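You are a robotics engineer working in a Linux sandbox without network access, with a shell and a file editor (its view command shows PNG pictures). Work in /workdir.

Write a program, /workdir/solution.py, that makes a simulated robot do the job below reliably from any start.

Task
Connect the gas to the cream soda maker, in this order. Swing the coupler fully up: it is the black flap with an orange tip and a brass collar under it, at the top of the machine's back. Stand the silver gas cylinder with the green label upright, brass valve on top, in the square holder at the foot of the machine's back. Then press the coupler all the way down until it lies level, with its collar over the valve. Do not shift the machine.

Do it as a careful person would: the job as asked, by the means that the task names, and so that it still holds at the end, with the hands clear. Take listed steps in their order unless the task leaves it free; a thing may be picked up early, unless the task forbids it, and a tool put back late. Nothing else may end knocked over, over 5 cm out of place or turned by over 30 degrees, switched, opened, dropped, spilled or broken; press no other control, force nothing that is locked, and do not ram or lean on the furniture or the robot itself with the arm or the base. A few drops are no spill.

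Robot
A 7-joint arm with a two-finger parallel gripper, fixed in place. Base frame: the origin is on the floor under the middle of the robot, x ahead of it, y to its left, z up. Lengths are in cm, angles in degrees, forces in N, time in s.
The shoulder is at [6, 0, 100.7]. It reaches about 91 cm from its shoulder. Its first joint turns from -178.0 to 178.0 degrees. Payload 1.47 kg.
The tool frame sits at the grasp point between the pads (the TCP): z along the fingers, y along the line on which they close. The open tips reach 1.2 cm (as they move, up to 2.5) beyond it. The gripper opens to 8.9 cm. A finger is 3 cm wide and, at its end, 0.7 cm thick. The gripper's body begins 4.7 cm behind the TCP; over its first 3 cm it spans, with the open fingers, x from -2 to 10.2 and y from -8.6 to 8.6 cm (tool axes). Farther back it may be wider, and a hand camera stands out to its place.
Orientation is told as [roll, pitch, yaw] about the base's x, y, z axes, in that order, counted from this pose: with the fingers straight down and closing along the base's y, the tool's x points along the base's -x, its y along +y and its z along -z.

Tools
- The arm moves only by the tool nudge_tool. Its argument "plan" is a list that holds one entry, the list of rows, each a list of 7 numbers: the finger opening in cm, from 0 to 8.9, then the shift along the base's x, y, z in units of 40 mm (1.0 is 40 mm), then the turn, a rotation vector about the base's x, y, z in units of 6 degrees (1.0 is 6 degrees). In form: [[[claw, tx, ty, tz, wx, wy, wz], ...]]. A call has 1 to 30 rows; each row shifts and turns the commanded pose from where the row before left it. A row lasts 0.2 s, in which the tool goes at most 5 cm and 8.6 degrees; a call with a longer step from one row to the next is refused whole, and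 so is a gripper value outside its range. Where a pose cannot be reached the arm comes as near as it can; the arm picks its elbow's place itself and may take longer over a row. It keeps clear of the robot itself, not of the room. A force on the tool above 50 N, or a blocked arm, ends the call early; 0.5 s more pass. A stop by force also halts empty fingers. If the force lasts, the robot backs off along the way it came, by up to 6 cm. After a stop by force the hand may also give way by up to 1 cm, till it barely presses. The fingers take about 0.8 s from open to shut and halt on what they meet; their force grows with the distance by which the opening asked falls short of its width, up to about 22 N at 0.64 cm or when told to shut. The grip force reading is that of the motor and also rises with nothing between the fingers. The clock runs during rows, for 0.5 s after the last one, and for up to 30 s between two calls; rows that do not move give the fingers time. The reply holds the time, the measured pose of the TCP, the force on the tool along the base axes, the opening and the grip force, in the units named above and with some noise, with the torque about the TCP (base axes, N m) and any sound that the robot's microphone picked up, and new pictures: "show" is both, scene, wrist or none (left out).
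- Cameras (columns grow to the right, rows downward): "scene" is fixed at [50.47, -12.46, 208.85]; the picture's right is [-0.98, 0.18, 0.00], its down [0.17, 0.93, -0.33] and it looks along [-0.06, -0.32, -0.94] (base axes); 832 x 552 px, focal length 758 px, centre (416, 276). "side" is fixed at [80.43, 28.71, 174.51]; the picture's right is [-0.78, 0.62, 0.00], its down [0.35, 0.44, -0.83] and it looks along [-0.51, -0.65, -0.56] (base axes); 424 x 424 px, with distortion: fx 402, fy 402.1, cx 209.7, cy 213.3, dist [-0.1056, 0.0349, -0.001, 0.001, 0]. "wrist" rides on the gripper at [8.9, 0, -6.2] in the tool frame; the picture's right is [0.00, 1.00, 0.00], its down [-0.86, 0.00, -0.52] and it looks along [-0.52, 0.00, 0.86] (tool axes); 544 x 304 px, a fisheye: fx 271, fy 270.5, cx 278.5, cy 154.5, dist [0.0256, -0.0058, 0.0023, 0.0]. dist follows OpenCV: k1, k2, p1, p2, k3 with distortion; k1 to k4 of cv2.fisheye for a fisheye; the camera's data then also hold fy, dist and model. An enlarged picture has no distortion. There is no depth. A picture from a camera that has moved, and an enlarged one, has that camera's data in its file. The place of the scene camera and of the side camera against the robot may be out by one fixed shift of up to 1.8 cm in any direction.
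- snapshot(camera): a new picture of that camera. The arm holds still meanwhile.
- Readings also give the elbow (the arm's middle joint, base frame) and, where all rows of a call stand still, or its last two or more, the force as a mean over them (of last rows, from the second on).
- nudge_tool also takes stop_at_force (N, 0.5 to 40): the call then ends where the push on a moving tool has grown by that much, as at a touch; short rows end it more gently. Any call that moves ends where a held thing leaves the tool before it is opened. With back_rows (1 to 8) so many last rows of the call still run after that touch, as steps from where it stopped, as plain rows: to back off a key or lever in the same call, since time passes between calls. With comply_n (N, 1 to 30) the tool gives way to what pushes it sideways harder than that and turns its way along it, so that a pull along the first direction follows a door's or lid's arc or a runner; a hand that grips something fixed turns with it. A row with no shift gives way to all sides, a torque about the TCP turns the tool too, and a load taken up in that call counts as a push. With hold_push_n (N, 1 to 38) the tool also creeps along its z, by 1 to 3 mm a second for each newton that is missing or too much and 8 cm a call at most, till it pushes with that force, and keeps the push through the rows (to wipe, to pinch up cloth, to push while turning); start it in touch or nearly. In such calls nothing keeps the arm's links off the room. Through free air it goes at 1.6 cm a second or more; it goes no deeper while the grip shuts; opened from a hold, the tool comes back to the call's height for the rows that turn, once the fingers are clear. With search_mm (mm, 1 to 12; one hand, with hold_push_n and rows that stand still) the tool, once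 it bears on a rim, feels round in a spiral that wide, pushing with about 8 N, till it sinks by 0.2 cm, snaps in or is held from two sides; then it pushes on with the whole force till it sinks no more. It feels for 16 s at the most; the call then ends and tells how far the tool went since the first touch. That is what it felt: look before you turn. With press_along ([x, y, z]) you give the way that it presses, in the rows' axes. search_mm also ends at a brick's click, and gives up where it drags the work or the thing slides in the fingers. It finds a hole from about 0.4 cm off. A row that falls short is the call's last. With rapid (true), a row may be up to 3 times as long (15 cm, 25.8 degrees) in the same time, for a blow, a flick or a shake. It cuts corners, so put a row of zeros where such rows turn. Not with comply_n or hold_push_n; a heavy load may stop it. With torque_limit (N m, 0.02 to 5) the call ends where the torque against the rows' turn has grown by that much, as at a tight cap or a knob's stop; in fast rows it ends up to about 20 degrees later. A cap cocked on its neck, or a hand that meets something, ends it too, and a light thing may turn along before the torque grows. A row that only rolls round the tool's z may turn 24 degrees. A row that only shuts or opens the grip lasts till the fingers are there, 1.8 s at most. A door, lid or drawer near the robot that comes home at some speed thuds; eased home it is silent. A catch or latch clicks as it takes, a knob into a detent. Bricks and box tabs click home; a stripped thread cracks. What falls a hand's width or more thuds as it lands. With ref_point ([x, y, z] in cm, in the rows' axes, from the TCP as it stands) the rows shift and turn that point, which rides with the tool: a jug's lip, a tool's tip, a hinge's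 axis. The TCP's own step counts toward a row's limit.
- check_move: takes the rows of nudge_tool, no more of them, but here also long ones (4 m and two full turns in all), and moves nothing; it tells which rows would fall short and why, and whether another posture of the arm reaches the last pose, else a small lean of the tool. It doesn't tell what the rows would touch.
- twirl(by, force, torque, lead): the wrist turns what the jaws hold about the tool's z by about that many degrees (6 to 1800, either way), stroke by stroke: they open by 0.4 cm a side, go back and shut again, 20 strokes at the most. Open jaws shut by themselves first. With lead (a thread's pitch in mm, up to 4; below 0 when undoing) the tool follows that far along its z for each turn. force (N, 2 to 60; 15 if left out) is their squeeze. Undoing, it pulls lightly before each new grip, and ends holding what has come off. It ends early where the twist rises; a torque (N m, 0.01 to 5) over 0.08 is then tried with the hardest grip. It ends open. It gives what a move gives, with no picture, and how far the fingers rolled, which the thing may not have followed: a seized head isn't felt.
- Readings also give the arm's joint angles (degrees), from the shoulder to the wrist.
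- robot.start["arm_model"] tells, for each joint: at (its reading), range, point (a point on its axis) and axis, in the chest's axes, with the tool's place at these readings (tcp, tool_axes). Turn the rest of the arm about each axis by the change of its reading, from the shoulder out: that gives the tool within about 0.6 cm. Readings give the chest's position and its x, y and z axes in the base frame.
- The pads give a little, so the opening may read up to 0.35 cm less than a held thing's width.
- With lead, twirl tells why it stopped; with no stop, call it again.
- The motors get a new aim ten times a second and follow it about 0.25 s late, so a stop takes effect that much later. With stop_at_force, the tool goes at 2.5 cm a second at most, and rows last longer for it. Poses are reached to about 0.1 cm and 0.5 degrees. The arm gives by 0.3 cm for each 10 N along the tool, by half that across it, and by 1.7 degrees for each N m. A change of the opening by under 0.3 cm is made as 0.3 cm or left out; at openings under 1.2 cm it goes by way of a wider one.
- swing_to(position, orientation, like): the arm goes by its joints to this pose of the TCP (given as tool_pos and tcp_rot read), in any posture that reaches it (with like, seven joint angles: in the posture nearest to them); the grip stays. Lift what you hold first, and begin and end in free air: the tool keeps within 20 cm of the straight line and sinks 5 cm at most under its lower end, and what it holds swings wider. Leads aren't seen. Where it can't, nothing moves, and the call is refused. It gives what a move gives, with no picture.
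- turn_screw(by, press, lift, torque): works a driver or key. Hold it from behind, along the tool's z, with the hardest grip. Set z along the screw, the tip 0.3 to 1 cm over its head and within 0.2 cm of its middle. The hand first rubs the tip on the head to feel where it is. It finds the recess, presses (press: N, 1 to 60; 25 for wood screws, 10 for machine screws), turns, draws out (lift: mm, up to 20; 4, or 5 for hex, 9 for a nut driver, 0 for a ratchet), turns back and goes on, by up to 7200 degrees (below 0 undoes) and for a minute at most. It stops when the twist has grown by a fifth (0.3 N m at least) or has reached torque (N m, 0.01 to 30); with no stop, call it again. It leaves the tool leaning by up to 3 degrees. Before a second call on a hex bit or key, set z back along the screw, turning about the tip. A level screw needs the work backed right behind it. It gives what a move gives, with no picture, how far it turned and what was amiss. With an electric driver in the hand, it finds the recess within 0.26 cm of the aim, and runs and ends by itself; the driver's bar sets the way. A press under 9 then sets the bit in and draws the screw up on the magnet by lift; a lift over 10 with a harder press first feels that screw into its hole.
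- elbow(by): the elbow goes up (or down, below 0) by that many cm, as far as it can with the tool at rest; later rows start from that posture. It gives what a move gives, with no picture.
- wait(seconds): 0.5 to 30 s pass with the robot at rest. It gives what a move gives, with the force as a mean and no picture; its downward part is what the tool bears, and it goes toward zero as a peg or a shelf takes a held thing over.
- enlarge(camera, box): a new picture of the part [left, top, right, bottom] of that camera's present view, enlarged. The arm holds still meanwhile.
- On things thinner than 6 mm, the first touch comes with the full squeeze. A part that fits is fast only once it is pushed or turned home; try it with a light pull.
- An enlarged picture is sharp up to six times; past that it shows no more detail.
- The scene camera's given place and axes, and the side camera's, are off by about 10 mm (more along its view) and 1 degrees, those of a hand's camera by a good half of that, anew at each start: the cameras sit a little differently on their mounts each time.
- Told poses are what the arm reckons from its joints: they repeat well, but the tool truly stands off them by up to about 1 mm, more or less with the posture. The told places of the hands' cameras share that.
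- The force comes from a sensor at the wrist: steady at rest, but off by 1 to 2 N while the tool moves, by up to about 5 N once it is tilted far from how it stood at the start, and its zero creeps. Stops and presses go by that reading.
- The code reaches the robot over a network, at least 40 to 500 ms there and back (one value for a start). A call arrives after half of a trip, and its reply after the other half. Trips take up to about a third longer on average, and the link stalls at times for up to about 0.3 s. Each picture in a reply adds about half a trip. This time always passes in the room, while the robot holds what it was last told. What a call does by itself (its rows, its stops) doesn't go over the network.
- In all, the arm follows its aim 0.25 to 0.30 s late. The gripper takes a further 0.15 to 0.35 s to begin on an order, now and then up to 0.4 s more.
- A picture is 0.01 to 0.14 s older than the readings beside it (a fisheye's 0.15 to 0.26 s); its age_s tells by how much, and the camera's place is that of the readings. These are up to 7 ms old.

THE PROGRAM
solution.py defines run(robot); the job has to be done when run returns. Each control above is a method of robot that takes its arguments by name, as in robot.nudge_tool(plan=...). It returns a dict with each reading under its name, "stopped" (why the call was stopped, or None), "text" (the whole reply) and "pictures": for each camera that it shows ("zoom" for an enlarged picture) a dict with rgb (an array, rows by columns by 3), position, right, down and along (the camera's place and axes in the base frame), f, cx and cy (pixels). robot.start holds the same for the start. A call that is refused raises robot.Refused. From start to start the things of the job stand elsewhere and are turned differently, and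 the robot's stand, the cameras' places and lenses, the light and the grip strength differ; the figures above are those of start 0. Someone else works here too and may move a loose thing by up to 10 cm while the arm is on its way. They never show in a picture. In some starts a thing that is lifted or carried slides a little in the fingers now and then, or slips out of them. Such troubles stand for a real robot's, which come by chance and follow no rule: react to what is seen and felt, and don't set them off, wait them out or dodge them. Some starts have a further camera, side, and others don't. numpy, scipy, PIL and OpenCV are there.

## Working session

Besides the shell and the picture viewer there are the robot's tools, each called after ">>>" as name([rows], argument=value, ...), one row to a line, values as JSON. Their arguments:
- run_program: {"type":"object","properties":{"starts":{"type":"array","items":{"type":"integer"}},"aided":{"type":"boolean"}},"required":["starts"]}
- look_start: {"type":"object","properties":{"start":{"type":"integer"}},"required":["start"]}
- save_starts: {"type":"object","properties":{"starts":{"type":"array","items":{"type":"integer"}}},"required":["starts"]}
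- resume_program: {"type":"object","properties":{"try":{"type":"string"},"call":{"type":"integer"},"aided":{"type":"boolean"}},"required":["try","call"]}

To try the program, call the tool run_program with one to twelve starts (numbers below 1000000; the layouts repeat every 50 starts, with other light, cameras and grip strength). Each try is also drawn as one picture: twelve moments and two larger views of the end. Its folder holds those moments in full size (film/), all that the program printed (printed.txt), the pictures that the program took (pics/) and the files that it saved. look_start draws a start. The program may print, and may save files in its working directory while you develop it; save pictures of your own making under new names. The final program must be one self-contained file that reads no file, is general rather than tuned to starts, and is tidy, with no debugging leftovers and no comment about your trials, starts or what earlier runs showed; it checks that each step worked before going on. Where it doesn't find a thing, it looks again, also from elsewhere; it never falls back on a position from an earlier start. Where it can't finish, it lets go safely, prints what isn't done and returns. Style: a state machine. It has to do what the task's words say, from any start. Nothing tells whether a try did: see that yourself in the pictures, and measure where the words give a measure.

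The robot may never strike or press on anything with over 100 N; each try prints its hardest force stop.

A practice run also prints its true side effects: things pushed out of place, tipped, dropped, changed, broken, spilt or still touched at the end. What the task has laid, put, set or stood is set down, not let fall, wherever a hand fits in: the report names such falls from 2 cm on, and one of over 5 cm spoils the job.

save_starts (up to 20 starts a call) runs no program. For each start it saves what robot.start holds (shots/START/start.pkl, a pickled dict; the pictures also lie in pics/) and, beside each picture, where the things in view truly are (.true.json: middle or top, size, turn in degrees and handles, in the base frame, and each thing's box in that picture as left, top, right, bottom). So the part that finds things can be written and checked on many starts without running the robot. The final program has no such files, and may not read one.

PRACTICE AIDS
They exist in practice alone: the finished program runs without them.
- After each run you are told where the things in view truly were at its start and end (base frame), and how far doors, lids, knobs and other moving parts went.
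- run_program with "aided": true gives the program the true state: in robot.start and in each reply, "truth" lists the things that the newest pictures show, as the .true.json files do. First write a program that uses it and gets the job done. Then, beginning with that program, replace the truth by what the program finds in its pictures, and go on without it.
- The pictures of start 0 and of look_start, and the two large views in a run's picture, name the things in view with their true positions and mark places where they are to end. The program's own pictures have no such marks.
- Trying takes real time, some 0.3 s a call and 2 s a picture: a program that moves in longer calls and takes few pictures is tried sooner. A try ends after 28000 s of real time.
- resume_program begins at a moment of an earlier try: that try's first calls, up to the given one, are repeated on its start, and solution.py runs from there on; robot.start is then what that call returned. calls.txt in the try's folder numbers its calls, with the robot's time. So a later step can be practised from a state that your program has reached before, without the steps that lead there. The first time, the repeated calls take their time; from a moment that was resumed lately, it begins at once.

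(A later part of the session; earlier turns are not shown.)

```bash
cd /workdir/dev; ls -la . src; cat src/a_geometry.py; cat src/b_shapes.py
```

```text
.:
total 28248
drwxr-xr-x 3 agent agent     4096 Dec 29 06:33 .
drwxr-xr-x 7 agent agent     4096 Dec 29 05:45 ..
-rw-r--r-- 1 agent agent   985121 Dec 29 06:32 a.png
-rw-r--r-- 1 agent agent  4641249 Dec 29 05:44 b.png
-rw-r--r-- 1 agent agent  2423149 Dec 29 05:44 c.png
-rw-r--r-- 1 agent agent     1202 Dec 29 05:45 common.py
-rw-r--r-- 1 agent agent     1231 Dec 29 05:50 e1.py
-rw-r--r-- 1 agent agent     1831 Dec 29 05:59 e2.py
-rw-r--r-- 1 agent agent     2882 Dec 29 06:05 e3.py
-rw-r--r-- 1 agent agent      821 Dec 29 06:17 e4.py
-rw-r--r-- 1 agent agent     6180 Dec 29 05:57 fitmodel.py
-rw-r--r-- 1 agent agent      922 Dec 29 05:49 k1.py
-rw-r--r-- 1 agent agent      814 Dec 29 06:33 k2.py
-rw-r--r-- 1 agent agent 20775699 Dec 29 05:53 m5.pkl
-rw-r--r-- 1 agent agent     1161 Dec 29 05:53 ov.py
-rw-r--r-- 1 agent agent      430 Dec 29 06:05 push.py
-rw-r--r-- 1 agent agent    25689 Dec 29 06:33 sol.py
drwxr-xr-x 2 agent agent     4096 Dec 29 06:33 src
-rw-r--r-- 1 agent agent     3613 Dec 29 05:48 xlib.py

src:
total 36
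drwxr-xr-x 2 agent agent  4096 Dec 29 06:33 .
drwxr-xr-x 3 agent agent  4096 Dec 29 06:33 ..
-rw-r--r-- 1 agent agent  3754 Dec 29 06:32 a_geometry.py
-rw-r--r-- 1 agent agent  9818 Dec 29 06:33 b_shapes.py
-rw-r--r-- 1 agent agent 12117 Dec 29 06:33 c_arm.py
"""Connects the gas cylinder to the cream soda maker.

The machine and the cylinder are found by fitting their outlines to camera pictures; the same fit
calibrates the cameras. A state machine then swings the coupler up with the closed fingers, stands
the cylinder in the holder and presses the coupler home, checking each step before the next.

Lengths are in cm, angles in degrees and forces in N. The machine frame has its origin on the table
under the middle of the holder, x along the coupler's hinge, y out of the machine's back and z up.
"""
import itertools
from collections import Counter
from enum import Enum, auto

import cv2
import numpy as np
from scipy import ndimage, sparse
from scipy.sparse.csgraph import dijkstra
from scipy.spatial import cKDTree
from scipy.spatial.transform import Rotation

# ------------------------------------------------------------------------------------------------
# Geometry
# ------------------------------------------------------------------------------------------------

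X, Y, Z = np.eye(3)


def norm(v):
    return np.linalg.norm(v, axis=-1)


def dot(a, b):
    return np.sum(a * b, axis=-1)


def unit(v):
    return v / np.maximum(norm(v), 1e-9)[..., None]


def apply(matrix, v):
    return np.einsum("...ij,...j->...i", matrix, v)


def turn(axis, degrees=1.0):
    """Rotation matrices for the rotation vectors axis * degrees."""
    vectors = np.asarray(axis, float) * np.asarray(degrees, float)[..., None]
    matrices = Rotation.from_rotvec(vectors.reshape(-1, 3), degrees=True).as_matrix()
    return matrices.reshape(vectors.shape + (3,))


def turn_between(a, b):
    """The rotation vector that takes orientation a to orientation b."""
    return Rotation.from_matrix(b @ a.T).as_rotvec(degrees=True)


def angle_about(axis, a, b):
    """The angle about the axis that brings direction a round to direction b."""
    sine, cosine = dot(axis, np.cross(a, b)), dot(a, b) - dot(a, axis) * dot(b, axis)
    return np.degrees(np.arctan2(sine, cosine))


def tilt_of(axis):
    return float(np.degrees(np.arccos(np.clip(axis[2], -1, 1))))


def wrap(degrees):
    return (degrees + 180) % 360 - 180


def grid(*ranges):
    return np.stack(np.meshgrid(*ranges, indexing="ij"), -1).reshape(-1, len(ranges))


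def aim(heading, dip=0.0, roll=0.0):
    """Tool axes with the fingers along a heading, dipped below the level, the camera on top."""
    return turn(Z, heading) @ turn(Y, dip) @ np.column_stack([Z, -Y, X]) @ turn(Z, roll)


class Pose:
    """A place p with axes R. It maps points and other poses out of its own frame."""

    def __init__(self, p, R=np.eye(3)):
        self.p, self.R = np.asarray(p, float), R

    def __matmul__(self, other):
        return Pose(self.out(other.p), self.R @ other.R)

    def out(self, points):
        return np.asarray(points, float) @ self.R.T + self.p

    def into(self, points):
        return (np.asarray(points, float) - self.p) @ self.R

    def inverse(self):
        return Pose(-self.p @ self.R, self.R.T)

    def shifted(self, shift):
        return Pose(self.p + shift, self.R)

    def backed(self, distance):
        return self.shifted(-distance * self.R[:, 2])

    def steps_to(self, goal, step, angle):
        """Evenly spaced poses on the straight way to the goal, the goal included."""
        shift, spin = goal.p - self.p, turn_between(self.R, goal.R)
        count = max(1, int(np.ceil(max(norm(shift) / step, norm(spin) / angle))))
        return [Pose(self.p + shift * k / count, turn(spin, k / count) @ self.R)
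                for k in range(1, count + 1)]


def subdivide(start, poses, step, angle):
    steps = [start]
    for pose in poses:
        steps += steps[-1].steps_to(pose, step, angle)
    return steps


# ------------------------------------------------------------------------------------------------
# Shapes of the machine, the cylinder and the hand
# ------------------------------------------------------------------------------------------------

class Edges:
    """Samples of an outline: places, directions along and across it, and whether each one shows.

    Where `sign` is set, the picture is brighter (+1) or darker (-1) on the side `across` points to.
    """

    def __init__(self, points, along, across, shown=True, sign=0.0):
        self.points, self.along, self.across = np.broadcast_arrays(points, along, across)
        self.shown = np.broadcast_to(shown, self.points.shape[:-1])
        self.sign = np.broadcast_to(sign, self.points.shape[:-1])

    @staticmethod
    def line(start, end, across, sign=0.0):
        start, end = np.array(start, float), np.array(end, float)
        share = np.linspace(0.06, 0.94, int(norm(end - start) / 0.7))[:, None]
        return Edges(start + share * (end - start), unit(end - start), across, True, sign)

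    @staticmethod
    def join(parts):
        vectors = [np.concatenate([getattr(part, name) for part in parts], -2)
                   for name in ("points", "along", "across")]
        flags = [np.concatenate([getattr(part, name) for part in parts], -1)
                 for name in ("shown", "sign")]
        return Edges(*vectors, *flags)

    def placed(self, pose):
        return Edges(pose.out(self.points), self.along @ pose.R.T, self.across @ pose.R.T,
                     self.shown, self.sign)


class Box:
    """A box along the axes of its frame, with rounded edges."""

    def __init__(self, low, high, radius=0.0, sign=0.0):
        self.low, self.high = np.array(low, float), np.array(high, float)
        self.radius, self.sign = radius, sign
        middle, half = (self.low + self.high) / 2, (self.high - self.low) / 2 - radius
        rows = []
        for k, first, second in itertools.product(range(3), (-1, 1), (-1, 1)):
            along, a, b = np.roll(np.eye(3), -k, axis=0) * [[1], [first], [second]]
            count = int(2 * half[k] / 0.7)
            rows += [(middle + half * (a + b + along * ((2 * i + 1) / count - 1)), along, a, b)
                     for i in range(count)]
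        self.core, self.along, self.face_a, self.face_b = np.swapaxes(rows, 0, 1)

    def outline(self, eye):
        across = unit(np.cross(self.along, eye - self.core))
        across *= np.sign(dot(across, self.face_a + self.face_b))[:, None]
        shown = (dot(across, self.face_a) >= 0) & (dot(across, self.face_b) >= 0)
        return Edges(self.core + self.radius * across, self.along, across, shown, self.sign)

    def hides(self, eye, points):
        inset = 0.05 + 0.3 * self.radius
        rays = points - eye + 1e-9
        a, b = (self.low + inset - eye) / rays, (self.high - inset - eye) / rays
        enters, leaves = np.minimum(a, b).max(-1), np.maximum(a, b).min(-1)
        return (enters < leaves) & (enters < 1) & (leaves > 0)

    def distance(self, points):
        beyond = np.maximum(self.low + self.radius - points, points - self.high + self.radius)
        return norm(np.maximum(beyond, 0)) - self.radius


class Lathe:
    """A turned shape: pieces of wall ((height, radius) at both ends, samples) and rims."""

    def __init__(self, walls, rims):
        rows = [(h0 + s * (h1 - h0), r0 + s * (r1 - r0), (r1 - r0) / (h1 - h0), side)
                for (h0, r0), (h1, r1), count in walls
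                for s in np.linspace(0.08, 0.92, count) for side in (-1, 1)]
        self.walls, self.rims = np.array(rows).T, rims

    def outline(self, eye, foot, axis):
        """The outline from the eye; foot and axis may hold many placings at once."""
        foot, axis = (v[..., None, :] for v in np.broadcast_arrays(foot, axis))
        rise = dot(eye - foot, axis)
        offset = eye - foot - rise[..., None] * axis
        near, distance = unit(offset), np.maximum(norm(offset), 1e-6)
        side = np.cross(axis, near)
        height, radius, slope, hand = self.walls
        cosine = (radius + slope * (rise - height)) / distance
        sine = hand * np.sqrt(np.maximum(1 - cosine ** 2, 0))
        out = near * cosine[..., None] + side * sine[..., None]
        parts = [Edges(foot + axis * height[:, None] + out * radius[:, None],
                       unit(axis + out * slope[:, None]), out, np.abs(cosine) < 0.95)]
        for height, radius, facing, steepness in self.rims:
            arc = np.linspace(-1.2, 1.2, 7)[:, None]
            out = facing * (near * np.cos(arc) + side * np.sin(arc))
            parts.append(Edges(foot + axis * height + out * radius, np.cross(axis, out), out,
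                               rise - height > steepness * distance))
        return Edges.join(parts)


def holder_edges():
    lines = [Edges.line((x, 4.5, 2), (x, 4.5, 12), X * np.sign(x)) for x in (-4.55, 4.55)]
    for x, y, z, sign in ((4.55, 4.5, 12, 0), (3.8, 3.75, 12, 1), (4.55, 4.5, 2, -1)):
        lines += [Edges.line((-x, -3, z), (-x, y, z), -X, sign),
                  Edges.line((x, -3, z), (x, y, z), X, sign),
                  Edges.line((-x, y, z), (x, y, z), Y, sign)]
    return Edges.join(lines)


TABLE_HEIGHT = 90.0

# The machine's body, in the machine frame.
PLATE = Box((-6.9, -19.35, 0), (6.9, 5.4, 2), 0.6, sign=1)
COLUMN = Box((-5.47, -6.97, 0), (5.47, -3.98, 34), 1.3)
HEAD = Box((-5.5, -17.45, 29.4), (5.5, -3.95, 35), 1.95)
NOZZLE = Box((-3.5, -19.5, 25.5), (3.5, -9, 30), 0.5)
BUTTON = Box((-2, -14.4, 34), (2, -10.4, 35.8), 0.5)
WALLS = (Box((-4.55, -4, 2), (-3.8, 4.5, 12)), Box((3.8, -4, 2), (4.55, 4.5, 12)),
         Box((-4.55, 3.75, 2), (4.55, 4.5, 12)))
HOLDER_EDGES = holder_edges()
HOLDER_FLOOR, HOLDER_RIM = 2.0, 12.0

# The coupler, in a frame on its hinge with y along the flap.
HINGE = np.array([0, -6.45, 35.7])
FLAP = Box((-1.95, -0.75, -0.6), (1.95, 8.97, 0.6), 0.38)
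TIP = Box((-2, 8.6, -0.2), (2, 11.15, 0.65), 0.38)
COLLAR = Lathe([((-4.55, 2.45), (-1.2, 2.45), 5)], [(-4.55, 2.45, 1, -np.inf)])
COLLAR_BOX = Box((-2.45, 3.95, -4.55), (2.45, 8.85, 0), 1.2)
COLLAR_AT = np.array([0, 6.4, 0])
COUPLER_SHUT, COUPLER_OPEN = -3.0, 110.0

# The gas cylinder, from its foot up.
RADIUS, SHOULDER, NECK, LENGTH, VALVE_RADIUS = 3.0, 23.7, 27.0, 30.0, 1.06
CYLINDER = Lathe(
    [((0, RADIUS), (12, RADIUS), 6), ((12, RADIUS), (SHOULDER, RADIUS), 12),
     ((SHOULDER, RADIUS), (NECK, 1.13), 6), ((NECK, VALVE_RADIUS), (LENGTH, VALVE_RADIUS), 4)],
    [(LENGTH, VALVE_RADIUS, -1, -np.inf), (NECK, VALVE_RADIUS, 1, -np.inf),
     (SHOULDER, RADIUS, -1, 1.8), (0, RADIUS, 1, 0)])

# The hand, in the tool frame.
WIDE_OPEN = 8.9
HAND_CAMERA = np.array([8.9, 0, -6.2])
HAND_BALLS = np.array([(0, -2.2, -9.5, 4.3), (0, 2.2, -9.5, 4.3), (0, -2, -13, 4.5), (0, 2, -13, 4.5),
                       (8.8, 0, -7.5, 3.2), (7, 0, -12, 3), (4.5, 0, -16, 3), (0, 0, -17, 5),
                       (0, 0, -21, 5), (0, 0, -25, 5.5)])


def finger_balls(opening):
    """Balls (x, y, z, radius) that cover the fingers."""
    rows = ((0.3, 0.8, 1.7), (0.8, -1.3, 1.9), (1.6, -3.6, 2.1), (1.9, -6.2, 2.4))
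    return np.array([(0, side * (opening / 2 + y), z, r) for y, z, r in rows for side in (-1, 1)])


def placed_balls(pose, balls):
    return np.column_stack([pose.out(balls[:, :3]), balls[:, 3]])


def balls_hide(balls, eye, points):
    rays, offsets = points - eye, balls[:, :3] - eye
    depth = unit(rays) @ offsets.T
    hit = dot(offsets, offsets) - depth ** 2 < balls[:, 3] ** 2
    return (hit & (depth > 0) & (depth < norm(rays)[..., None])).any(-1)


class Machine:
    """The soda maker as it stands: x, y, z, yaw and the coupler's angle."""

    def __init__(self, state):
        self.state = np.array(state, float)
        self.frame = Pose(self.state[:3], turn(Z, self.state[3]))
        self.angle = self.state[4]
        self.coupler = self.frame @ Pose(HINGE, turn(X, self.angle))
        self.solids = [(self.frame, box) for box in (PLATE, COLUMN, HEAD, NOZZLE, BUTTON, *WALLS)]
        self.solids += [(self.coupler, box) for box in (FLAP, TIP, COLLAR_BOX)]

    def with_angle(self, angle):
        return Machine([*self.state[:4], angle])

    def body_outline(self, eye):
        eye = self.frame.into(eye)
        parts = [box.outline(eye) for box in (PLATE, COLUMN, HEAD)] + [HOLDER_EDGES]
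        return Edges.join(parts).placed(self.frame)

    def coupler_outline(self, eye):
        eye = self.coupler.into(eye)
        parts = [FLAP.outline(eye), TIP.outline(eye), COLLAR.outline(eye, COLLAR_AT, Z)]
        return Edges.join(parts).placed(self.coupler)

    def outline(self, eye):
        return Edges.join([self.body_outline(eye), self.coupler_outline(eye)])

    def hides(self, eye, points):
        return np.any([box.hides(at.into(eye), at.into(points)) for at, box in self.solids], 0)

    def distance(self, points):
        return np.min([box.distance(at.into(points)) for at, box in self.solids], 0)


class Cylinder:
    """The gas cylinder: the middle of its foot, and the direction to its valve."""

    def __init__(self, foot, axis=Z):
        self.foot, self.axis = np.asarray(foot, float), np.asarray(axis, float)

    def at(self, height):
        return self.foot + height * self.axis

    def placed(self, pose):
        return Cylinder(pose.out(self.foot), pose.R @ self.axis)

    def outline(self, eye):
        return CYLINDER.outline(eye, self.foot, self.axis)

    def balls(self):
        rows = [(h, RADIUS + 0.2) for h in np.linspace(2.5, SHOULDER - 0.7, 10)] + [(28.5, 1.7)]
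        return np.array([(*self.at(height), radius) for height, radius in rows])

    def distance(self, points):
        balls = self.balls()
        return (norm(points[..., None, :] - balls[:, :3]) - balls[:, 3]).min(-1)
```

```bash
cd /workdir/dev; cat src/c_arm.py; cat common.py; cat push.py
```

```text
# ------------------------------------------------------------------------------------------------
# The arm: postures that follow a route, and the moves themselves
# ------------------------------------------------------------------------------------------------

class Setback(Exception):
    """A step did not go as planned."""


class Kinematics:
    """The arm's joints, from the robot's own description of them."""

    MAST = np.array([-10.5, 15.5])

    def __init__(self, start):
        model = start["arm_model"]
        chest = Pose(start["chest position"], np.array(start["chest axes"]).T)
        self.zero, self.limits = np.array(model["at"]), np.array(model["range"])
        self.points = chest.out(model["point"])
        self.axes = unit(np.array(model["axis"]) @ chest.R.T)
        self.tool = chest @ Pose(model["tcp"], np.array(model["tool_axes"]).T)
        self.shoulder = self.points[1]

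    def forward(self, joints):
        """The tool's places and axes, and a point on each joint, for rows of joint angles."""
        R, p, points = np.eye(3), np.zeros((len(joints), 3)), []
        for axis, point, angles in zip(self.axes, self.points, (joints - self.zero).T):
            points.append(apply(R, point) + p)
            R = R @ turn(axis, angles)
            p = points[-1] - apply(R, point)
        return apply(R, self.tool.p) + p, R @ self.tool.R, np.stack(points, 1)

    def link_balls(self, joints):
        """Balls (x, y, z, radius) that cover the upper arm and the forearm, for each row."""
        points = self.forward(joints)[2]
        shoulder, elbow, wrist = points[:, 1], points[:, 3], points[:, 4]
        centres = [shoulder + s * (elbow - shoulder) for s in (0.4, 0.7)]
        centres += [elbow + s * (wrist - elbow) for s in np.linspace(0, 1, 6)]
        return np.insert(np.stack(centres, 1), 3, 7.5, axis=2)

    def postures(self, pose):
        """All postures that reach the pose, sampled along the angle of the last joint."""
        axis, point, shoulder = self.axes, self.points, self.shoulder
        moved = pose @ self.tool.inverse()
        last = np.arange(*self.limits[6], 2.0) - self.zero[6]
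        unroll = turn(axis[6], -last)
        reach = moved.out(point[6] + unroll @ (point[4] - point[6])) - shoulder
        wrist_axes = moved.R @ unroll

        bends = np.linspace(*self.limits[3], 200) - self.zero[3]
        spans = norm(point[3] + turn(axis[3], bends) @ (point[4] - point[3]) - shoulder)
        folded = slice(None, spans.argmax(), -1)
        bend = np.interp(norm(reach), spans[folded], bends[folded])
        within = (norm(reach) < spans.max() - 0.7) & (norm(reach) > spans[-1])
        elbow = turn(axis[3], bend)

        line = unit(reach)
        at_rest = unit(point[3] + elbow @ (point[4] - point[3]) - shoulder)
        normal = unit(np.cross(at_rest, line))
        aligned = turn(normal, angle_about(normal, at_rest, line))
        forearm, pitch_axis = aligned @ elbow @ axis[4], wrist_axes @ axis[5]
        spread = norm(np.cross(forearm, line)) * norm(np.cross(pitch_axis, line))
        cosine = -dot(forearm, line) * dot(pitch_axis, line) / np.maximum(spread, 1e-9)
        within &= np.abs(cosine) <= 1

        found = []
        for swivel_side, lean in itertools.product((-1, 1), repeat=2):
            swivel = swivel_side * np.degrees(np.arccos(np.clip(cosine, -1, 1)))
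            upper = turn(line, angle_about(line, forearm, pitch_axis) + swivel) @ aligned
            wrist = np.swapaxes(upper @ elbow, 1, 2) @ wrist_axes
            fifth = angle_about(axis[4], axis[5], wrist @ axis[5])
            sixth = angle_about(axis[5], axis[4] @ wrist, axis[4])
            first = angle_about(axis[0], axis[1], lean * np.cross(axis[0], upper @ axis[2]))
            rest = turn(axis[0], -first) @ upper
            second = angle_about(axis[1], axis[2], rest @ axis[2])
            third = angle_about(axis[2], axis[1] @ rest, axis[1])
            changes = np.column_stack([first, second, third, bend, fifth, sixth, last])
            found.append(wrap(changes + self.zero)[within])
        found = np.concatenate(found)
        return found[self.margin(found) > 3]

    def margin(self, joints):
        return np.minimum(joints - self.limits[:, 0], self.limits[:, 1] - joints).min(-1)


class Planner:
    """Picks postures along a route of tool poses: clear of the room and of the joints' limits."""

    JOINT_STEP = 28.0

    def __init__(self, kinematics, obstacles):
        self.kinematics, self.obstacles = kinematics, obstacles

    def gap(self, balls, table_margin=0.0):
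        """The least gap between balls (in the last two axes) and the room."""
        centres, radii = balls[..., :3], balls[..., 3]
        gaps = [thing.distance(centres) for thing in self.obstacles]
        return (np.min([centres[..., 2] - TABLE_HEIGHT - table_margin, *gaps], 0) - radii).min(-1)

    def hand_gap(self, poses, opening):
        balls = np.vstack([HAND_BALLS, finger_balls(opening)])
        return self.gap(np.array([placed_balls(pose, balls) for pose in poses])).min()

    def link_gap(self, joints):
        balls = self.kinematics.link_balls(joints)
        to_mast = (norm(balls[..., :2] - Kinematics.MAST) - balls[..., 3]).min(-1) - 2.5
        return np.minimum(self.gap(balls, table_margin=2.5), to_mast)

    def options(self, pose, steered):
        """Clear postures at a pose, and a cost for each.

        Where the robot steers its own elbow it keeps it high and needs room in every joint.
        """
        joints = self.kinematics.postures(pose)
        if len(joints) == 0:
            return joints, np.zeros(0)
        gap = self.link_gap(joints)
        joints, gap = joints[gap > 0], gap[gap > 0]
        if len(joints) == 0:
            return joints, np.zeros(0)
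        elbow_drop = 30 - self.kinematics.forward(joints)[2][:, 3, 2] + self.kinematics.shoulder[2]
        cost = (0.4 * elbow_drop + 2.0 * np.maximum(5 - gap, 0)
                + 0.6 * np.maximum(25 - self.kinematics.margin(joints), 0)
                + 0.6 * np.maximum(60 - joints[:, 3], 0))
        return joints, 0.01 + np.maximum(cost, 0) * (3.0 if steered else 0.5)

    def plan(self, joints, route, ahead=()):
        """Postures from `joints` along the route, such that the poses ahead can follow on.

        Returns the postures for the route and their cost, or (None, inf).
        """
        poses = route + list(ahead)
        layers = [(joints[None], np.zeros(1))]
        layers += [self.options(pose, k >= len(route) - 1) for k, pose in enumerate(poses)]
        if not all(len(cost) for _, cost in layers):
            return None, np.inf
        first = np.cumsum([0] + [len(cost) for _, cost in layers])
        trees = [cKDTree(postures) for postures, _ in layers]
        links = []
        for a, b in [(k, k + 1) for k in range(len(poses))] + [(k, k) for k in range(1, len(route) + 1)]:
            near = trees[a].sparse_distance_matrix(trees[b], self.JOINT_STEP, np.inf, "ndarray")
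            i, j = near["i"], near["j"]
            length = norm(layers[a][0][i] - layers[b][0][j])
            cost = length * (1 + length / 40) + layers[b][1][j] * (1 if a != b else length / 20)
            links.append((cost + 1e-3, first[a] + i, first[b] + j))
        cost, i, j = map(np.concatenate, zip(*links))
        graph = sparse.csr_matrix((cost, (i, j)), shape=(first[-1], first[-1]))
        total, before = dijkstra(graph, indices=0, return_predecessors=True)
        nodes = [first[-2] + total[first[-2]:].argmin()]
        if not np.isfinite(total[nodes[0]]):
            return None, np.inf
        while nodes[-1] != 0:
            nodes.append(before[nodes[-1]])
        postures = np.concatenate([postures for postures, _ in layers])
        stops = [(poses[max(np.searchsorted(first, node, "right") - 2, 0)], postures[node])
                 for node in reversed(nodes) if node < first[len(route) + 1]]
        return stops, total[nodes[0]]

    def stride(self, stops, slack):
        """How many stops one even turn of the joints may cover without leaving the route."""
        for last in range(len(stops) - 1, 1, -1):
            joints = np.linspace(stops[0][1], stops[last][1], 12)
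            places, axes, _ = self.kinematics.forward(joints)
            route = subdivide(stops[0][0], [pose for pose, _ in stops[1:last + 1]], 1.0, 3.0)
            off = norm(places[:, None] - [pose.p for pose in route])
            off = np.hypot(off, 12 * norm(norm(axes[:, None] - [pose.R for pose in route])))
            if off.min(1).max() < slack and self.link_gap(joints).min() > 0:
                return last
        return 1


class Arm:
    """Moves the tool and keeps the newest readings."""

    FINGERS_DOWN = np.diag([-1.0, 1.0, -1.0])

    def __init__(self, robot):
        self.robot, self.kinematics = robot, Kinematics(robot.start)
        self.grip = WIDE_OPEN
        self.read(robot.start)
        self.commanded = self.pose

    def read(self, reply):
        axes = Rotation.from_euler("xyz", reply["tcp_rot"], degrees=True).as_matrix()
        self.pose = Pose(reply["tool_pos"], axes @ self.FINGERS_DOWN)
        self.joints, self.force = np.array(reply["joint angles"]), np.array(reply["force"])
        self.opening, self.stopped = reply["width"], reply["stopped"]

    def send(self, rows, **limits):
        rows = [[float(value) for value in (self.grip, *row)] for row in rows]
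        self.read(self.robot.nudge_tool(plan=[rows], **limits))

    def set_fingers(self, opening):
        self.grip = opening
        self.send([np.zeros(6)])

    def settle(self, seconds=0.6):
        self.read(self.robot.wait(seconds=seconds))

    def line(self, poses, speed, may_lag=False, **limits):
        """Goes straight from pose to pose at a speed in cm/s; False if it was stopped on the way."""
        steps = subdivide(self.commanded, poses, speed / 5, min(speed / 2, 7.0))
        rows = [[*(b.p - a.p) / 4, *turn_between(a.R, b.R) / 6] for a, b in zip(steps, steps[1:])]
        for first in range(0, len(rows), 30):
            self.send(rows[first:first + 30], **limits)
            self.commanded = steps[min(first + 30, len(rows))]
            if self.stopped or not (may_lag or self.is_at(self.commanded)):
                self.commanded = self.pose
                return False
        return True

    def is_at(self, pose):
        return norm(self.pose.p - pose.p) < 0.8 and norm(turn_between(self.pose.R, pose.R)) < 3

    def swing(self, pose, joints):
        sx, sy, sz = pose.R @ self.FINGERS_DOWN
        yaw, pitch = np.arctan2(sy[0], sx[0]), np.arctan2(-sz[0], np.hypot(sx[0], sy[0]))
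        _, cosine, sine = np.cos(yaw) * sy - np.sin(yaw) * sx
        orientation = np.degrees([np.arctan2(-sine, cosine), pitch, yaw])
        try:
            self.read(self.robot.swing_to(position=pose.p.tolist(), orientation=orientation.tolist(),
                                          like=joints.tolist()))
        except self.robot.Refused as refusal:
            raise Setback(f"the arm refused a swing: {refusal}") from None
        arrived = not self.stopped and self.is_at(pose)
        self.commanded = pose if arrived else self.pose
        if not arrived:
            raise Setback(f"a swing ended early: {self.stopped}")

    def travel(self, planner, routes, ahead=(), slack=2.0):
        """Follows the first of the routes that is clear and can be reached."""
        for corners in routes:
            route = subdivide(self.commanded, corners, 3.0, 8.0)
            least = min(planner.hand_gap([pose], self.opening) for pose in (route[0], route[-1]))
            if least < -1.5 or planner.hand_gap(route, self.opening) < min(least - 0.3, 1.5):
                continue
            stops, _ = planner.plan(self.joints, route, ahead)
            if stops is None:
                continue
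            while len(stops) > 1:
                stops = stops[planner.stride([(self.commanded, self.joints)] + stops[1:], slack):]
                self.swing(*stops[0])
            return
        raise Setback("no clear way for the arm")


import pickle, json, numpy as np, cv2, glob, os
def load(s):
    d=pickle.load(open(f'/workdir/shots/{s}/start.pkl','rb'))
    t={}
    for f in glob.glob(f'/workdir/shots/{s}/pics/*.true.json'):
        for x in json.load(open(f))['things']:
            if x['name'] not in t or 'scene' in f: t[x['name']]=x
    return d,t
def sheet(ims,cols,path,scale=1.0):
    h=max(i.shape[0] for i in ims); w=max(i.shape[1] for i in ims)
    rows=(len(ims)+cols-1)//cols
    S=np.zeros((rows*h,cols*w,3),np.uint8)
    for k,i in enumerate(ims):
        S[(k//cols)*h:(k//cols)*h+i.shape[0],(k%cols)*w:(k%cols)*w+i.shape[1]]=i
    if scale!=1: S=cv2.resize(S,None,fx=scale,fy=scale,interpolation=cv2.INTER_AREA if scale<1 else cv2.INTER_CUBIC)
    cv2.imwrite(path,S[...,::-1])
def mframe(t):
    c=t['gas cylinder coupler']
    a=np.array(c['axis'][:2]); yaw=round(np.degrees(np.arctan2(a[1],a[0]))/5)*5
    if 'gas cylinder bay' in t: yaw=t['gas cylinder bay']['yaw']
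    y=np.radians(yaw); R=np.array([[np.cos(y),-np.sin(y),0],[np.sin(y),np.cos(y),0],[0,0,1]])
    if 'gas cylinder bay' in t: o=np.array(t['gas cylinder bay']['top'])
    else: o=np.array(c['pivot'])+R@[0,6.42,0]
    o[2]=90
    return o,R,yaw
PIV=np.array([0,-6.45,35.7])
def flapR(th): return rotv([np.radians(th),0,0])
FING=np.array([[x,y,z] for x in np.linspace(-1.5,1.5,16) for y in np.linspace(-.7,.7,8) for z in np.linspace(-2,2.5,19)])
def pusher(th,R,side,s=10.6,gap=0):
    F=flapR(th); L=(FING-[0,0,2.5])@R.T@F+[0.6,s,0]
    m=(np.abs(L[:,0])<2)&(L[:,1]<11.0)
    t=-0.2-L[m,2].max()-gap if side<0 else 0.65-L[m,2].min()+gap
    return PIV+F@[0.6,s,t]-2.5*R[:,2]
```

```bash
cd /workdir/dev; cat fitmodel.py; cat k2.py; cat xlib.py; ls /workdir /workdir/shots/0 /workdir/shots/0/pics
```

```text
from common import load,sheet
from xlib import *
from scipy.optimize import least_squares
from scipy.ndimage import map_coordinates as mc
import itertools,sys
S,t=pickle.load(open('m5.pkl','rb')); o,M,yaw=mframe(t)
par=dict(bx=7,by0=-19.4,by1=5.6,bz=2,br=.5,hx=4.4,hy=4.4,hi=3.6,hiy=3.6,hz=12,cx=5.5,cy0=-7,cy1=-3.7,cr=1.3,kx=5.5,ky0=-17.5,ky1=-4.5,kz0=28.5,kz1=35,kr=1.5,
 fx=2,f0=0,f1=9,ft=.6,fr=.25,tx=1.9,t1=11,tt=.4,tz=0,tr=.2,or_=2.2,oy=6.4,oz=-4.0,py=-6.45,pz=35.7,
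 gx=-26.3,gy=-29.4,gr=3,g1=23.5,g2=27,gn=1.1,gv=1.1,g3=30,
 mx=0,my=0,mz=0,rx=0,ry=0,rz=0,ox=0,oy_=0,oyaw=0)
I=np.eye(3)
def boxes(p):
    F=rotv([np.radians(-3),0,0]); pv=np.array([0,p['py'],p['pz']]); Z=np.zeros(3)
    return [((-p['bx'],p['by0'],0),(p['bx'],p['by1'],p['bz']),p['br'],I,Z),
     ((-p['cx'],p['cy0'],0),(p['cx'],p['cy1'],34),p['cr'],I,Z),
     ((-p['kx'],p['ky0'],p['kz0']),(p['kx'],p['ky1'],p['kz1']),p['kr'],I,Z),
     ((-p['fx'],p['f0'],-p['ft']),(p['fx'],p['f1'],p['ft']),p['fr'],F,pv),
     ((-p['tx'],p['f1'],p['tz']-p['tt']),(p['tx'],p['t1'],p['tz']+p['tt']),p['tr'],F,pv),
     ((-p['hx'],-3.7,2),(-p['hi'],p['hy'],p['hz']),-1,I,Z),((p['hi'],-3.7,2),(p['hx'],p['hy'],p['hz']),-1,I,Z),((-p['hx'],p['hiy'],2),(p['hx'],p['hy'],p['hz']),-1,I,Z),
     ((-1.8,p['oy']-1.8,p['oz']),(1.8,p['oy']+1.8,0),-1,F,pv)]
def samples(p,C):
    P=[];T=[];ok=[];N=10; s=np.linspace(.06,.94,N)[:,None]
    def add(a,b,v=True):
        a,b=np.array(a,float),np.array(b,float);P.append(a+s*(b-a));T.append(np.tile(unit(b-a),(N,1)));ok.append(np.full(N,v))
    for lo,hi,r,F,pv in boxes(p):
        if r==-1: continue
        lo,hi=np.array(lo)+r,np.array(hi)-r; c=F.T@(C-pv)
        for k in range(3):
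            i,j=(k+1)%3,(k+2)%3
            for si,sj in itertools.product((-1,1),repeat=2):
                a=lo.copy(); a[i]=hi[i] if si>0 else lo[i]; a[j]=hi[j] if sj>0 else lo[j]; b=a.copy(); b[k]=hi[k]
                n=unit(np.cross(I[k],c-a)); n*=np.sign(n[i]*si+n[j]*sj)
                add(F@(a+r*n)+pv,F@(b+r*n)+pv,n[i]*si>=0 and n[j]*sj>=0)
    for x,y,z in((p['hx'],p['hy'],p['hz']),(p['hi'],p['hiy'],p['hz']),(p['hx'],p['hy'],p['bz'])):
        add((-x,-3,z),(-x,y,z));add((x,-3,z),(x,y,z));add((-x,y,z),(x,y,z))
    for sx in(-1,1): add((sx*p['hx'],p['hy'],2),(sx*p['hx'],p['hy'],p['hz']))
    def rev(F,pv,prof,ring):
        c=F.T@(C-pv); u=unit(c*[1,1,0]); v=np.cross([0,0,1],u); d=np.hypot(*c[:2])
        for (r0,z0),(r1,z1) in prof:
            k=(r1-r0)/(z1-z0); cs=np.clip((r0+k*(c[2]-z0))/d,-1,1)
            for sg in(-1,1):
                n=u*cs+sg*v*np.sqrt(1-cs*cs); add(F@(r0*n+[0,0,z0])+pv,F@(r1*n+[0,0,z1])+pv)
        for r,z,sg in ring:
            an=np.linspace(-1.1,1.1,N)[:,None]
            P.append((sg*r*(u*np.cos(an)+v*np.sin(an))+[0,0,z])@F.T+pv);T.append((-u*np.sin(an)+v*np.cos(an))@F.T);ok.append(np.ones(N,bool))
    F=rotv([np.radians(-3),0,0]); pv=np.array([0,p['py'],p['pz']])
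    rev(F,pv+F@[0,p['oy'],0],[((p['or_'],p['oz']),(p['or_'],-1.2))],[(p['or_'],p['oz'],1)])
    rev(I,np.array([p['gx'],p['gy'],0]),[((p['gr'],1),(p['gr'],12)),((p['gr'],12),(p['gr'],p['g1'])),((p['gr'],p['g1']),(p['gn'],p['g2'])),((p['gv'],p['g2']+.3),(p['gv'],p['g3']))],[(p['gv'],p['g3'],-1),(p['gr'],0,1)])
    return np.vstack(P),np.vstack(T),np.concatenate(ok)
def hidden(P,C,B,sh=0.05):
    h=np.zeros(len(P),bool)
    for lo,hi,r,F,pv in B:
        m=sh+.3*max(r,0); c=F.T@(C-pv); D=(P-pv)@F-c; D[D==0]=1e-9
        a=(np.array(lo)+m-c)/D;b=(np.array(hi)-m-c)/D
        t0=np.minimum(a,b).max(1);t1=np.maximum(a,b).min(1)
        h|=(t0<t1)&(t0<1)&(t1>0)
    return h
def cam(p,s):
    n,tp,R,w,c=s
    Mo=M@rz(p['oyaw']);oo=o+M@[p['ox'],0,p['oy_']]
    C=Mo.T@(c['position']+R@[p['mx'],p['my'],p['mz']]-oo)
    A=np.array([c['right'],c['down'],c['along']])@rotv(R@np.radians([p['rx'],p['ry'],p['rz']])).T@Mo
    return C,A,c
def proj(P,C,A,c):
    d=(P-C)@A.T; return d[:,:2]/np.maximum(d[:,2:],.1)*c['f']+[c['cx'],c['cy']]
def match(p,s,rng,draw=False):
    C,A,c=cam(p,s); P,T,ok=samples(p,C)
    Rt=M.T@s[2]; pt=M.T@(s[1]-o)
    ok&=~hidden(P,C,boxes(p)+[((-1.9,4.1,-6),(1.9,9,1.7),0,Rt,pt),((-1.9,-9,-6),(1.9,-4.1,1.7),0,Rt,pt)])
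    q=proj(P,C,A,c); tg=proj(P+.05*T,C,A,c)-q; tg/=np.linalg.norm(tg,axis=1,keepdims=True)+1e-9; nm=tg[:,::-1]*[1,-1]
    ok&=(q>12).all(1)&(q<532).all(1)
    im=cv2.GaussianBlur(np.sqrt(c['rgb'].astype('f4')+10),(0,0),.7)
    k=np.arange(-rng,rng+.1,.25)
    pr=0
    for u in(-3,-1.5,0,1.5,3):
        g=(q[:,None]+u*tg[:,None]+k[None,:,None]*nm[:,None]).astype('f4'); pr=pr+cv2.remap(im,g[...,0],g[...,1],cv2.INTER_CUBIC)/5
    g=np.linalg.norm(pr[:,4:]-pr[:,:-4],axis=2); kk=k[2:-2]
    j=(g*np.exp(-.5*(kk/rng)**2)).argmax(1); ok&=(g[np.arange(len(j)),j]>.35)&(j>0)&(j<len(kk)-1)
    if draw:
        v=cv2.resize(c['rgb'],None,fx=1.5,fy=1.5,interpolation=cv2.INTER_CUBIC)
        for a in q[ok]: cv2.circle(v,tuple(int(x) for x in ((a+.5)*1.5-.5)*8),8,(0,255,255),-1,cv2.LINE_AA,3)
        return v
    return ok,(q+kk[j][:,None]*nm)[ok],nm[ok]
fixed=('py','pz','bz')
par.update(hz=11.9,kz0=29.4,oz=-4.6,or_=2.45,hx=4.55,hi=3.8,hy=4.47,hiy=3.7,mx=.5,my=.18,mz=-.87,rx=.1,ry=.14,rz=-.22,f0=-.7,kr=2,fr=.35,tr=.35,cy1=-4,by1=5.4,by0=-19.3,ky1=-4.2)
names=[k for k in par if k not in fixed]; x0=np.array([par[k] for k in names],float); x=x0.copy()
sig=np.array([.2 if k in("br","fr","tr","cr","kr") else .4 for k in names])
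for rng in(5,5,4,4,3,3,3,2.5,2.5,2.5,2.5,2.5):
    p={**par,**dict(zip(names,x))}; Ms=[match(p,s,rng) for s in S]
    def res(x):
        p={**par,**dict(zip(names,x))}; r=[]
        for s,(ok,q,nm) in zip(S,Ms):
            C,A,c=cam(p,s); r.append(((proj(samples(p,C)[0][ok],C,A,c)-q)*nm).sum(1))
        return np.concatenate(r)
    r0=res(x); J=np.array([(res(x+e*1e-3)-r0)/1e-3 for e in np.eye(len(x))]).T; d=0*x
    for it in range(8):
        r=r0+J@d; w=1/(1+(r/(rng/4))**2)/(rng/2)**2
        d=-np.linalg.solve(J.T@(J*w[:,None])+np.diag(1/sig**2),J.T@(w*r0)+(x-x0)/sig**2)
    x=x+d
    print(rng,len(r),np.median(np.abs(r)),flush=True)
p={**par,**dict(zip(names,x))}; print({k:round(float(v),2) for k,v in p.items()})
sheet([match(p,s,3,True) for s in S if s[0] in('b','d','h','l')],2,'a.png')
from common import load,mframe
from sol import *
import time
np.set_printoptions(precision=1,suppress=True,linewidth=160)
d,t=load(19); K=Kinematics(d); o,M,yaw=mframe(t); m=Machine([*o,yaw,-3])
p=m.frame@Pose([0,0,30],aim(-75,15))
t0=time.time(); q=K.postures(p); print(len(q),time.time()-t0)
P,R,_=K.forward(q); print(np.abs(P-p.p).max(),np.abs(R-p.R).max())
pl=Planner(K,[m]); s=Pose(d['tool_pos'],Arm.FINGERS_DOWN)
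def cam(c,h,dip,r): R=aim(h,dip,r); return m.frame@Pose(np.array(c)-R@HAND_CAMERA,R)
route=subdivide(s,[s.shifted([0,0,9]),cam((-26,20,48),-40,65,-140),cam((-22,18,52),-45,20,0)],3,8)
t0=time.time(); st,c=pl.plan(np.array(d['joint angles']),route); print(len(route),c,time.time()-t0)
while len(st)>1:
    st=st[pl.stride(st,2.0):]; print(m.frame.into(st[0][0].p),st[0][1])
print(time.time()-t0)
import numpy as np, cv2, pickle
from scipy.spatial.transform import Rotation as Rot
np.set_printoptions(precision=2,suppress=True,linewidth=160)
R0=np.diag([-1.,1,-1])
def unit(v): v=np.asarray(v,float); return v/np.linalg.norm(v)
def rotv(v): return Rot.from_rotvec(v).as_matrix()
def rz(d): return rotv([0,0,np.radians(d)])
def rpy2R(r): return Rot.from_euler('xyz',r,degrees=True).as_matrix()@R0
def R2rpy(R): return Rot.from_matrix(R@R0).as_euler('xyz',degrees=True).tolist()
def aim(heading,dip=0,roll=0):
    h,d=np.radians([heading,dip])
    z=np.array([np.cos(h)*np.cos(d),np.sin(h)*np.cos(d),-np.sin(d)])
    x=np.array([np.cos(h)*np.sin(d),np.sin(h)*np.sin(d),np.cos(d)])
    return np.column_stack([x,np.cross(z,x),z])@rz(roll)
class Kin:
    def __init__(s,start):
        m=start['arm_model']; c=np.array(start['chest position'])
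        s.at=np.array(m['at']); s.lim=np.array(m['range']); s.pt=np.array(m['point'])+c
        s.ax=np.array([unit(a) for a in m['axis']]); s.tcp=np.array(m['tcp'])+c; s.R=np.array(m['tool_axes']).T
    def fk(s,q):
        R=np.eye(3); t=np.zeros(3); P=[];A=[]
        for i in range(7):
            P.append(R@s.pt[i]+t); A.append(R@s.ax[i])
            Ri=cv2.Rodrigues(s.ax[i]*np.radians(q[i]-s.at[i]))[0]
            t=t+R@(s.pt[i]-Ri@s.pt[i]); R=R@Ri
        return R@s.tcp+t,R@s.R,np.array(P),np.array(A)
    def ik(s,p,R,q,it=60):
        q=np.array(q,float)
        for k in range(it):
            t,Q,P,A=s.fk(q)
            e=np.r_[p-t,25*cv2.Rodrigues(R@Q.T)[0].ravel()]
            if np.linalg.norm(e)<0.02: break
            J=np.r_[np.cross(A,t-P).T,25*A.T]
            dq=np.degrees(J.T@np.linalg.solve(J@J.T+4*np.eye(6),e))
            dq*=min(1,20/np.abs(dq).max())
            q=np.clip(q+dq,s.lim[:,0],s.lim[:,1])
        return q,np.linalg.norm(e)
class Arm:
    def __init__(s,robot):
        s.robot=robot; s.grip=8.9; s.take(robot.start); s.kin=Kin(robot.start) if 'arm_model' in robot.start else None
    def take(s,r):
        s.r=r
        if 'tool_pos' in r:
            s.p=np.array(r['tool_pos']); s.R=rpy2R(r['tcp_rot']); s.q=np.array(r['joint angles']); s.F=np.array(r['force']); s.w=r['width']
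        if r.get('truth'): s.truth={**getattr(s,'truth',{}),**{x['name']:x for x in r['truth']}}
        return r
    def rows(s,poses,step=3.0,turn=7.0):
        p,R=s.p,s.R; out=[]
        for P,Q in poses:
            Q=R if Q is None else Q
            w=np.degrees(Rot.from_matrix(Q@R.T).as_rotvec()); d=np.array(P)-p
            n=max(1,int(np.ceil(max(np.linalg.norm(d)/step,np.linalg.norm(w)/turn))))
            out+=[[s.grip,*(d/n/4),*(w/n/6)]]*n
            p,R=np.array(P,float),Q
        return [[float(v) for v in r] for r in out]
    def move(s,poses,step=3.0,turn=7.0,**kw):
        rows=s.rows(poses,step,turn)
        for i in range(0,len(rows),30):
            r=s.take(s.robot.nudge_tool(plan=[rows[i:i+30]],**kw))
            if r['stopped']: print('STOP',r['stopped']); break
        return r
    def fingers(s,w,**kw):
        s.grip=w; return s.take(s.robot.nudge_tool(plan=[[[w,0,0,0,0,0,0]]],**kw))
    def swing(s,p,R,like=None):
        kw={} if like is None else {'like':[float(v) for v in like]}
        return s.take(s.robot.swing_to(position=[float(v) for v in p],orientation=R2rpy(R),**kw))
def mframe(t):
    c=t['gas cylinder coupler']
    a=np.array(c['axis'][:2]); yaw=round(np.degrees(np.arctan2(a[1],a[0]))/5)*5
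    R=rz(yaw); o=np.array(c['pivot'])+R@[0.0,6.45,0]
    if 'gas cylinder bay' in t: o=(o+np.array(t['gas cylinder bay']['top']))/2
    o[2]=90
    return o,R,yaw
CAM=np.array([8.9,0,-6.2])
/workdir:
dev
pics
runs
shots
solution.py
start0

/workdir/shots/0:
pics
start.pkl

/workdir/shots/0/pics:
000_scene.json
000_scene.png
000_scene.true.json
000_side.json
000_side.png
000_side.true.json
000_wrist.json
000_wrist.png
000_wrist.true.json
```

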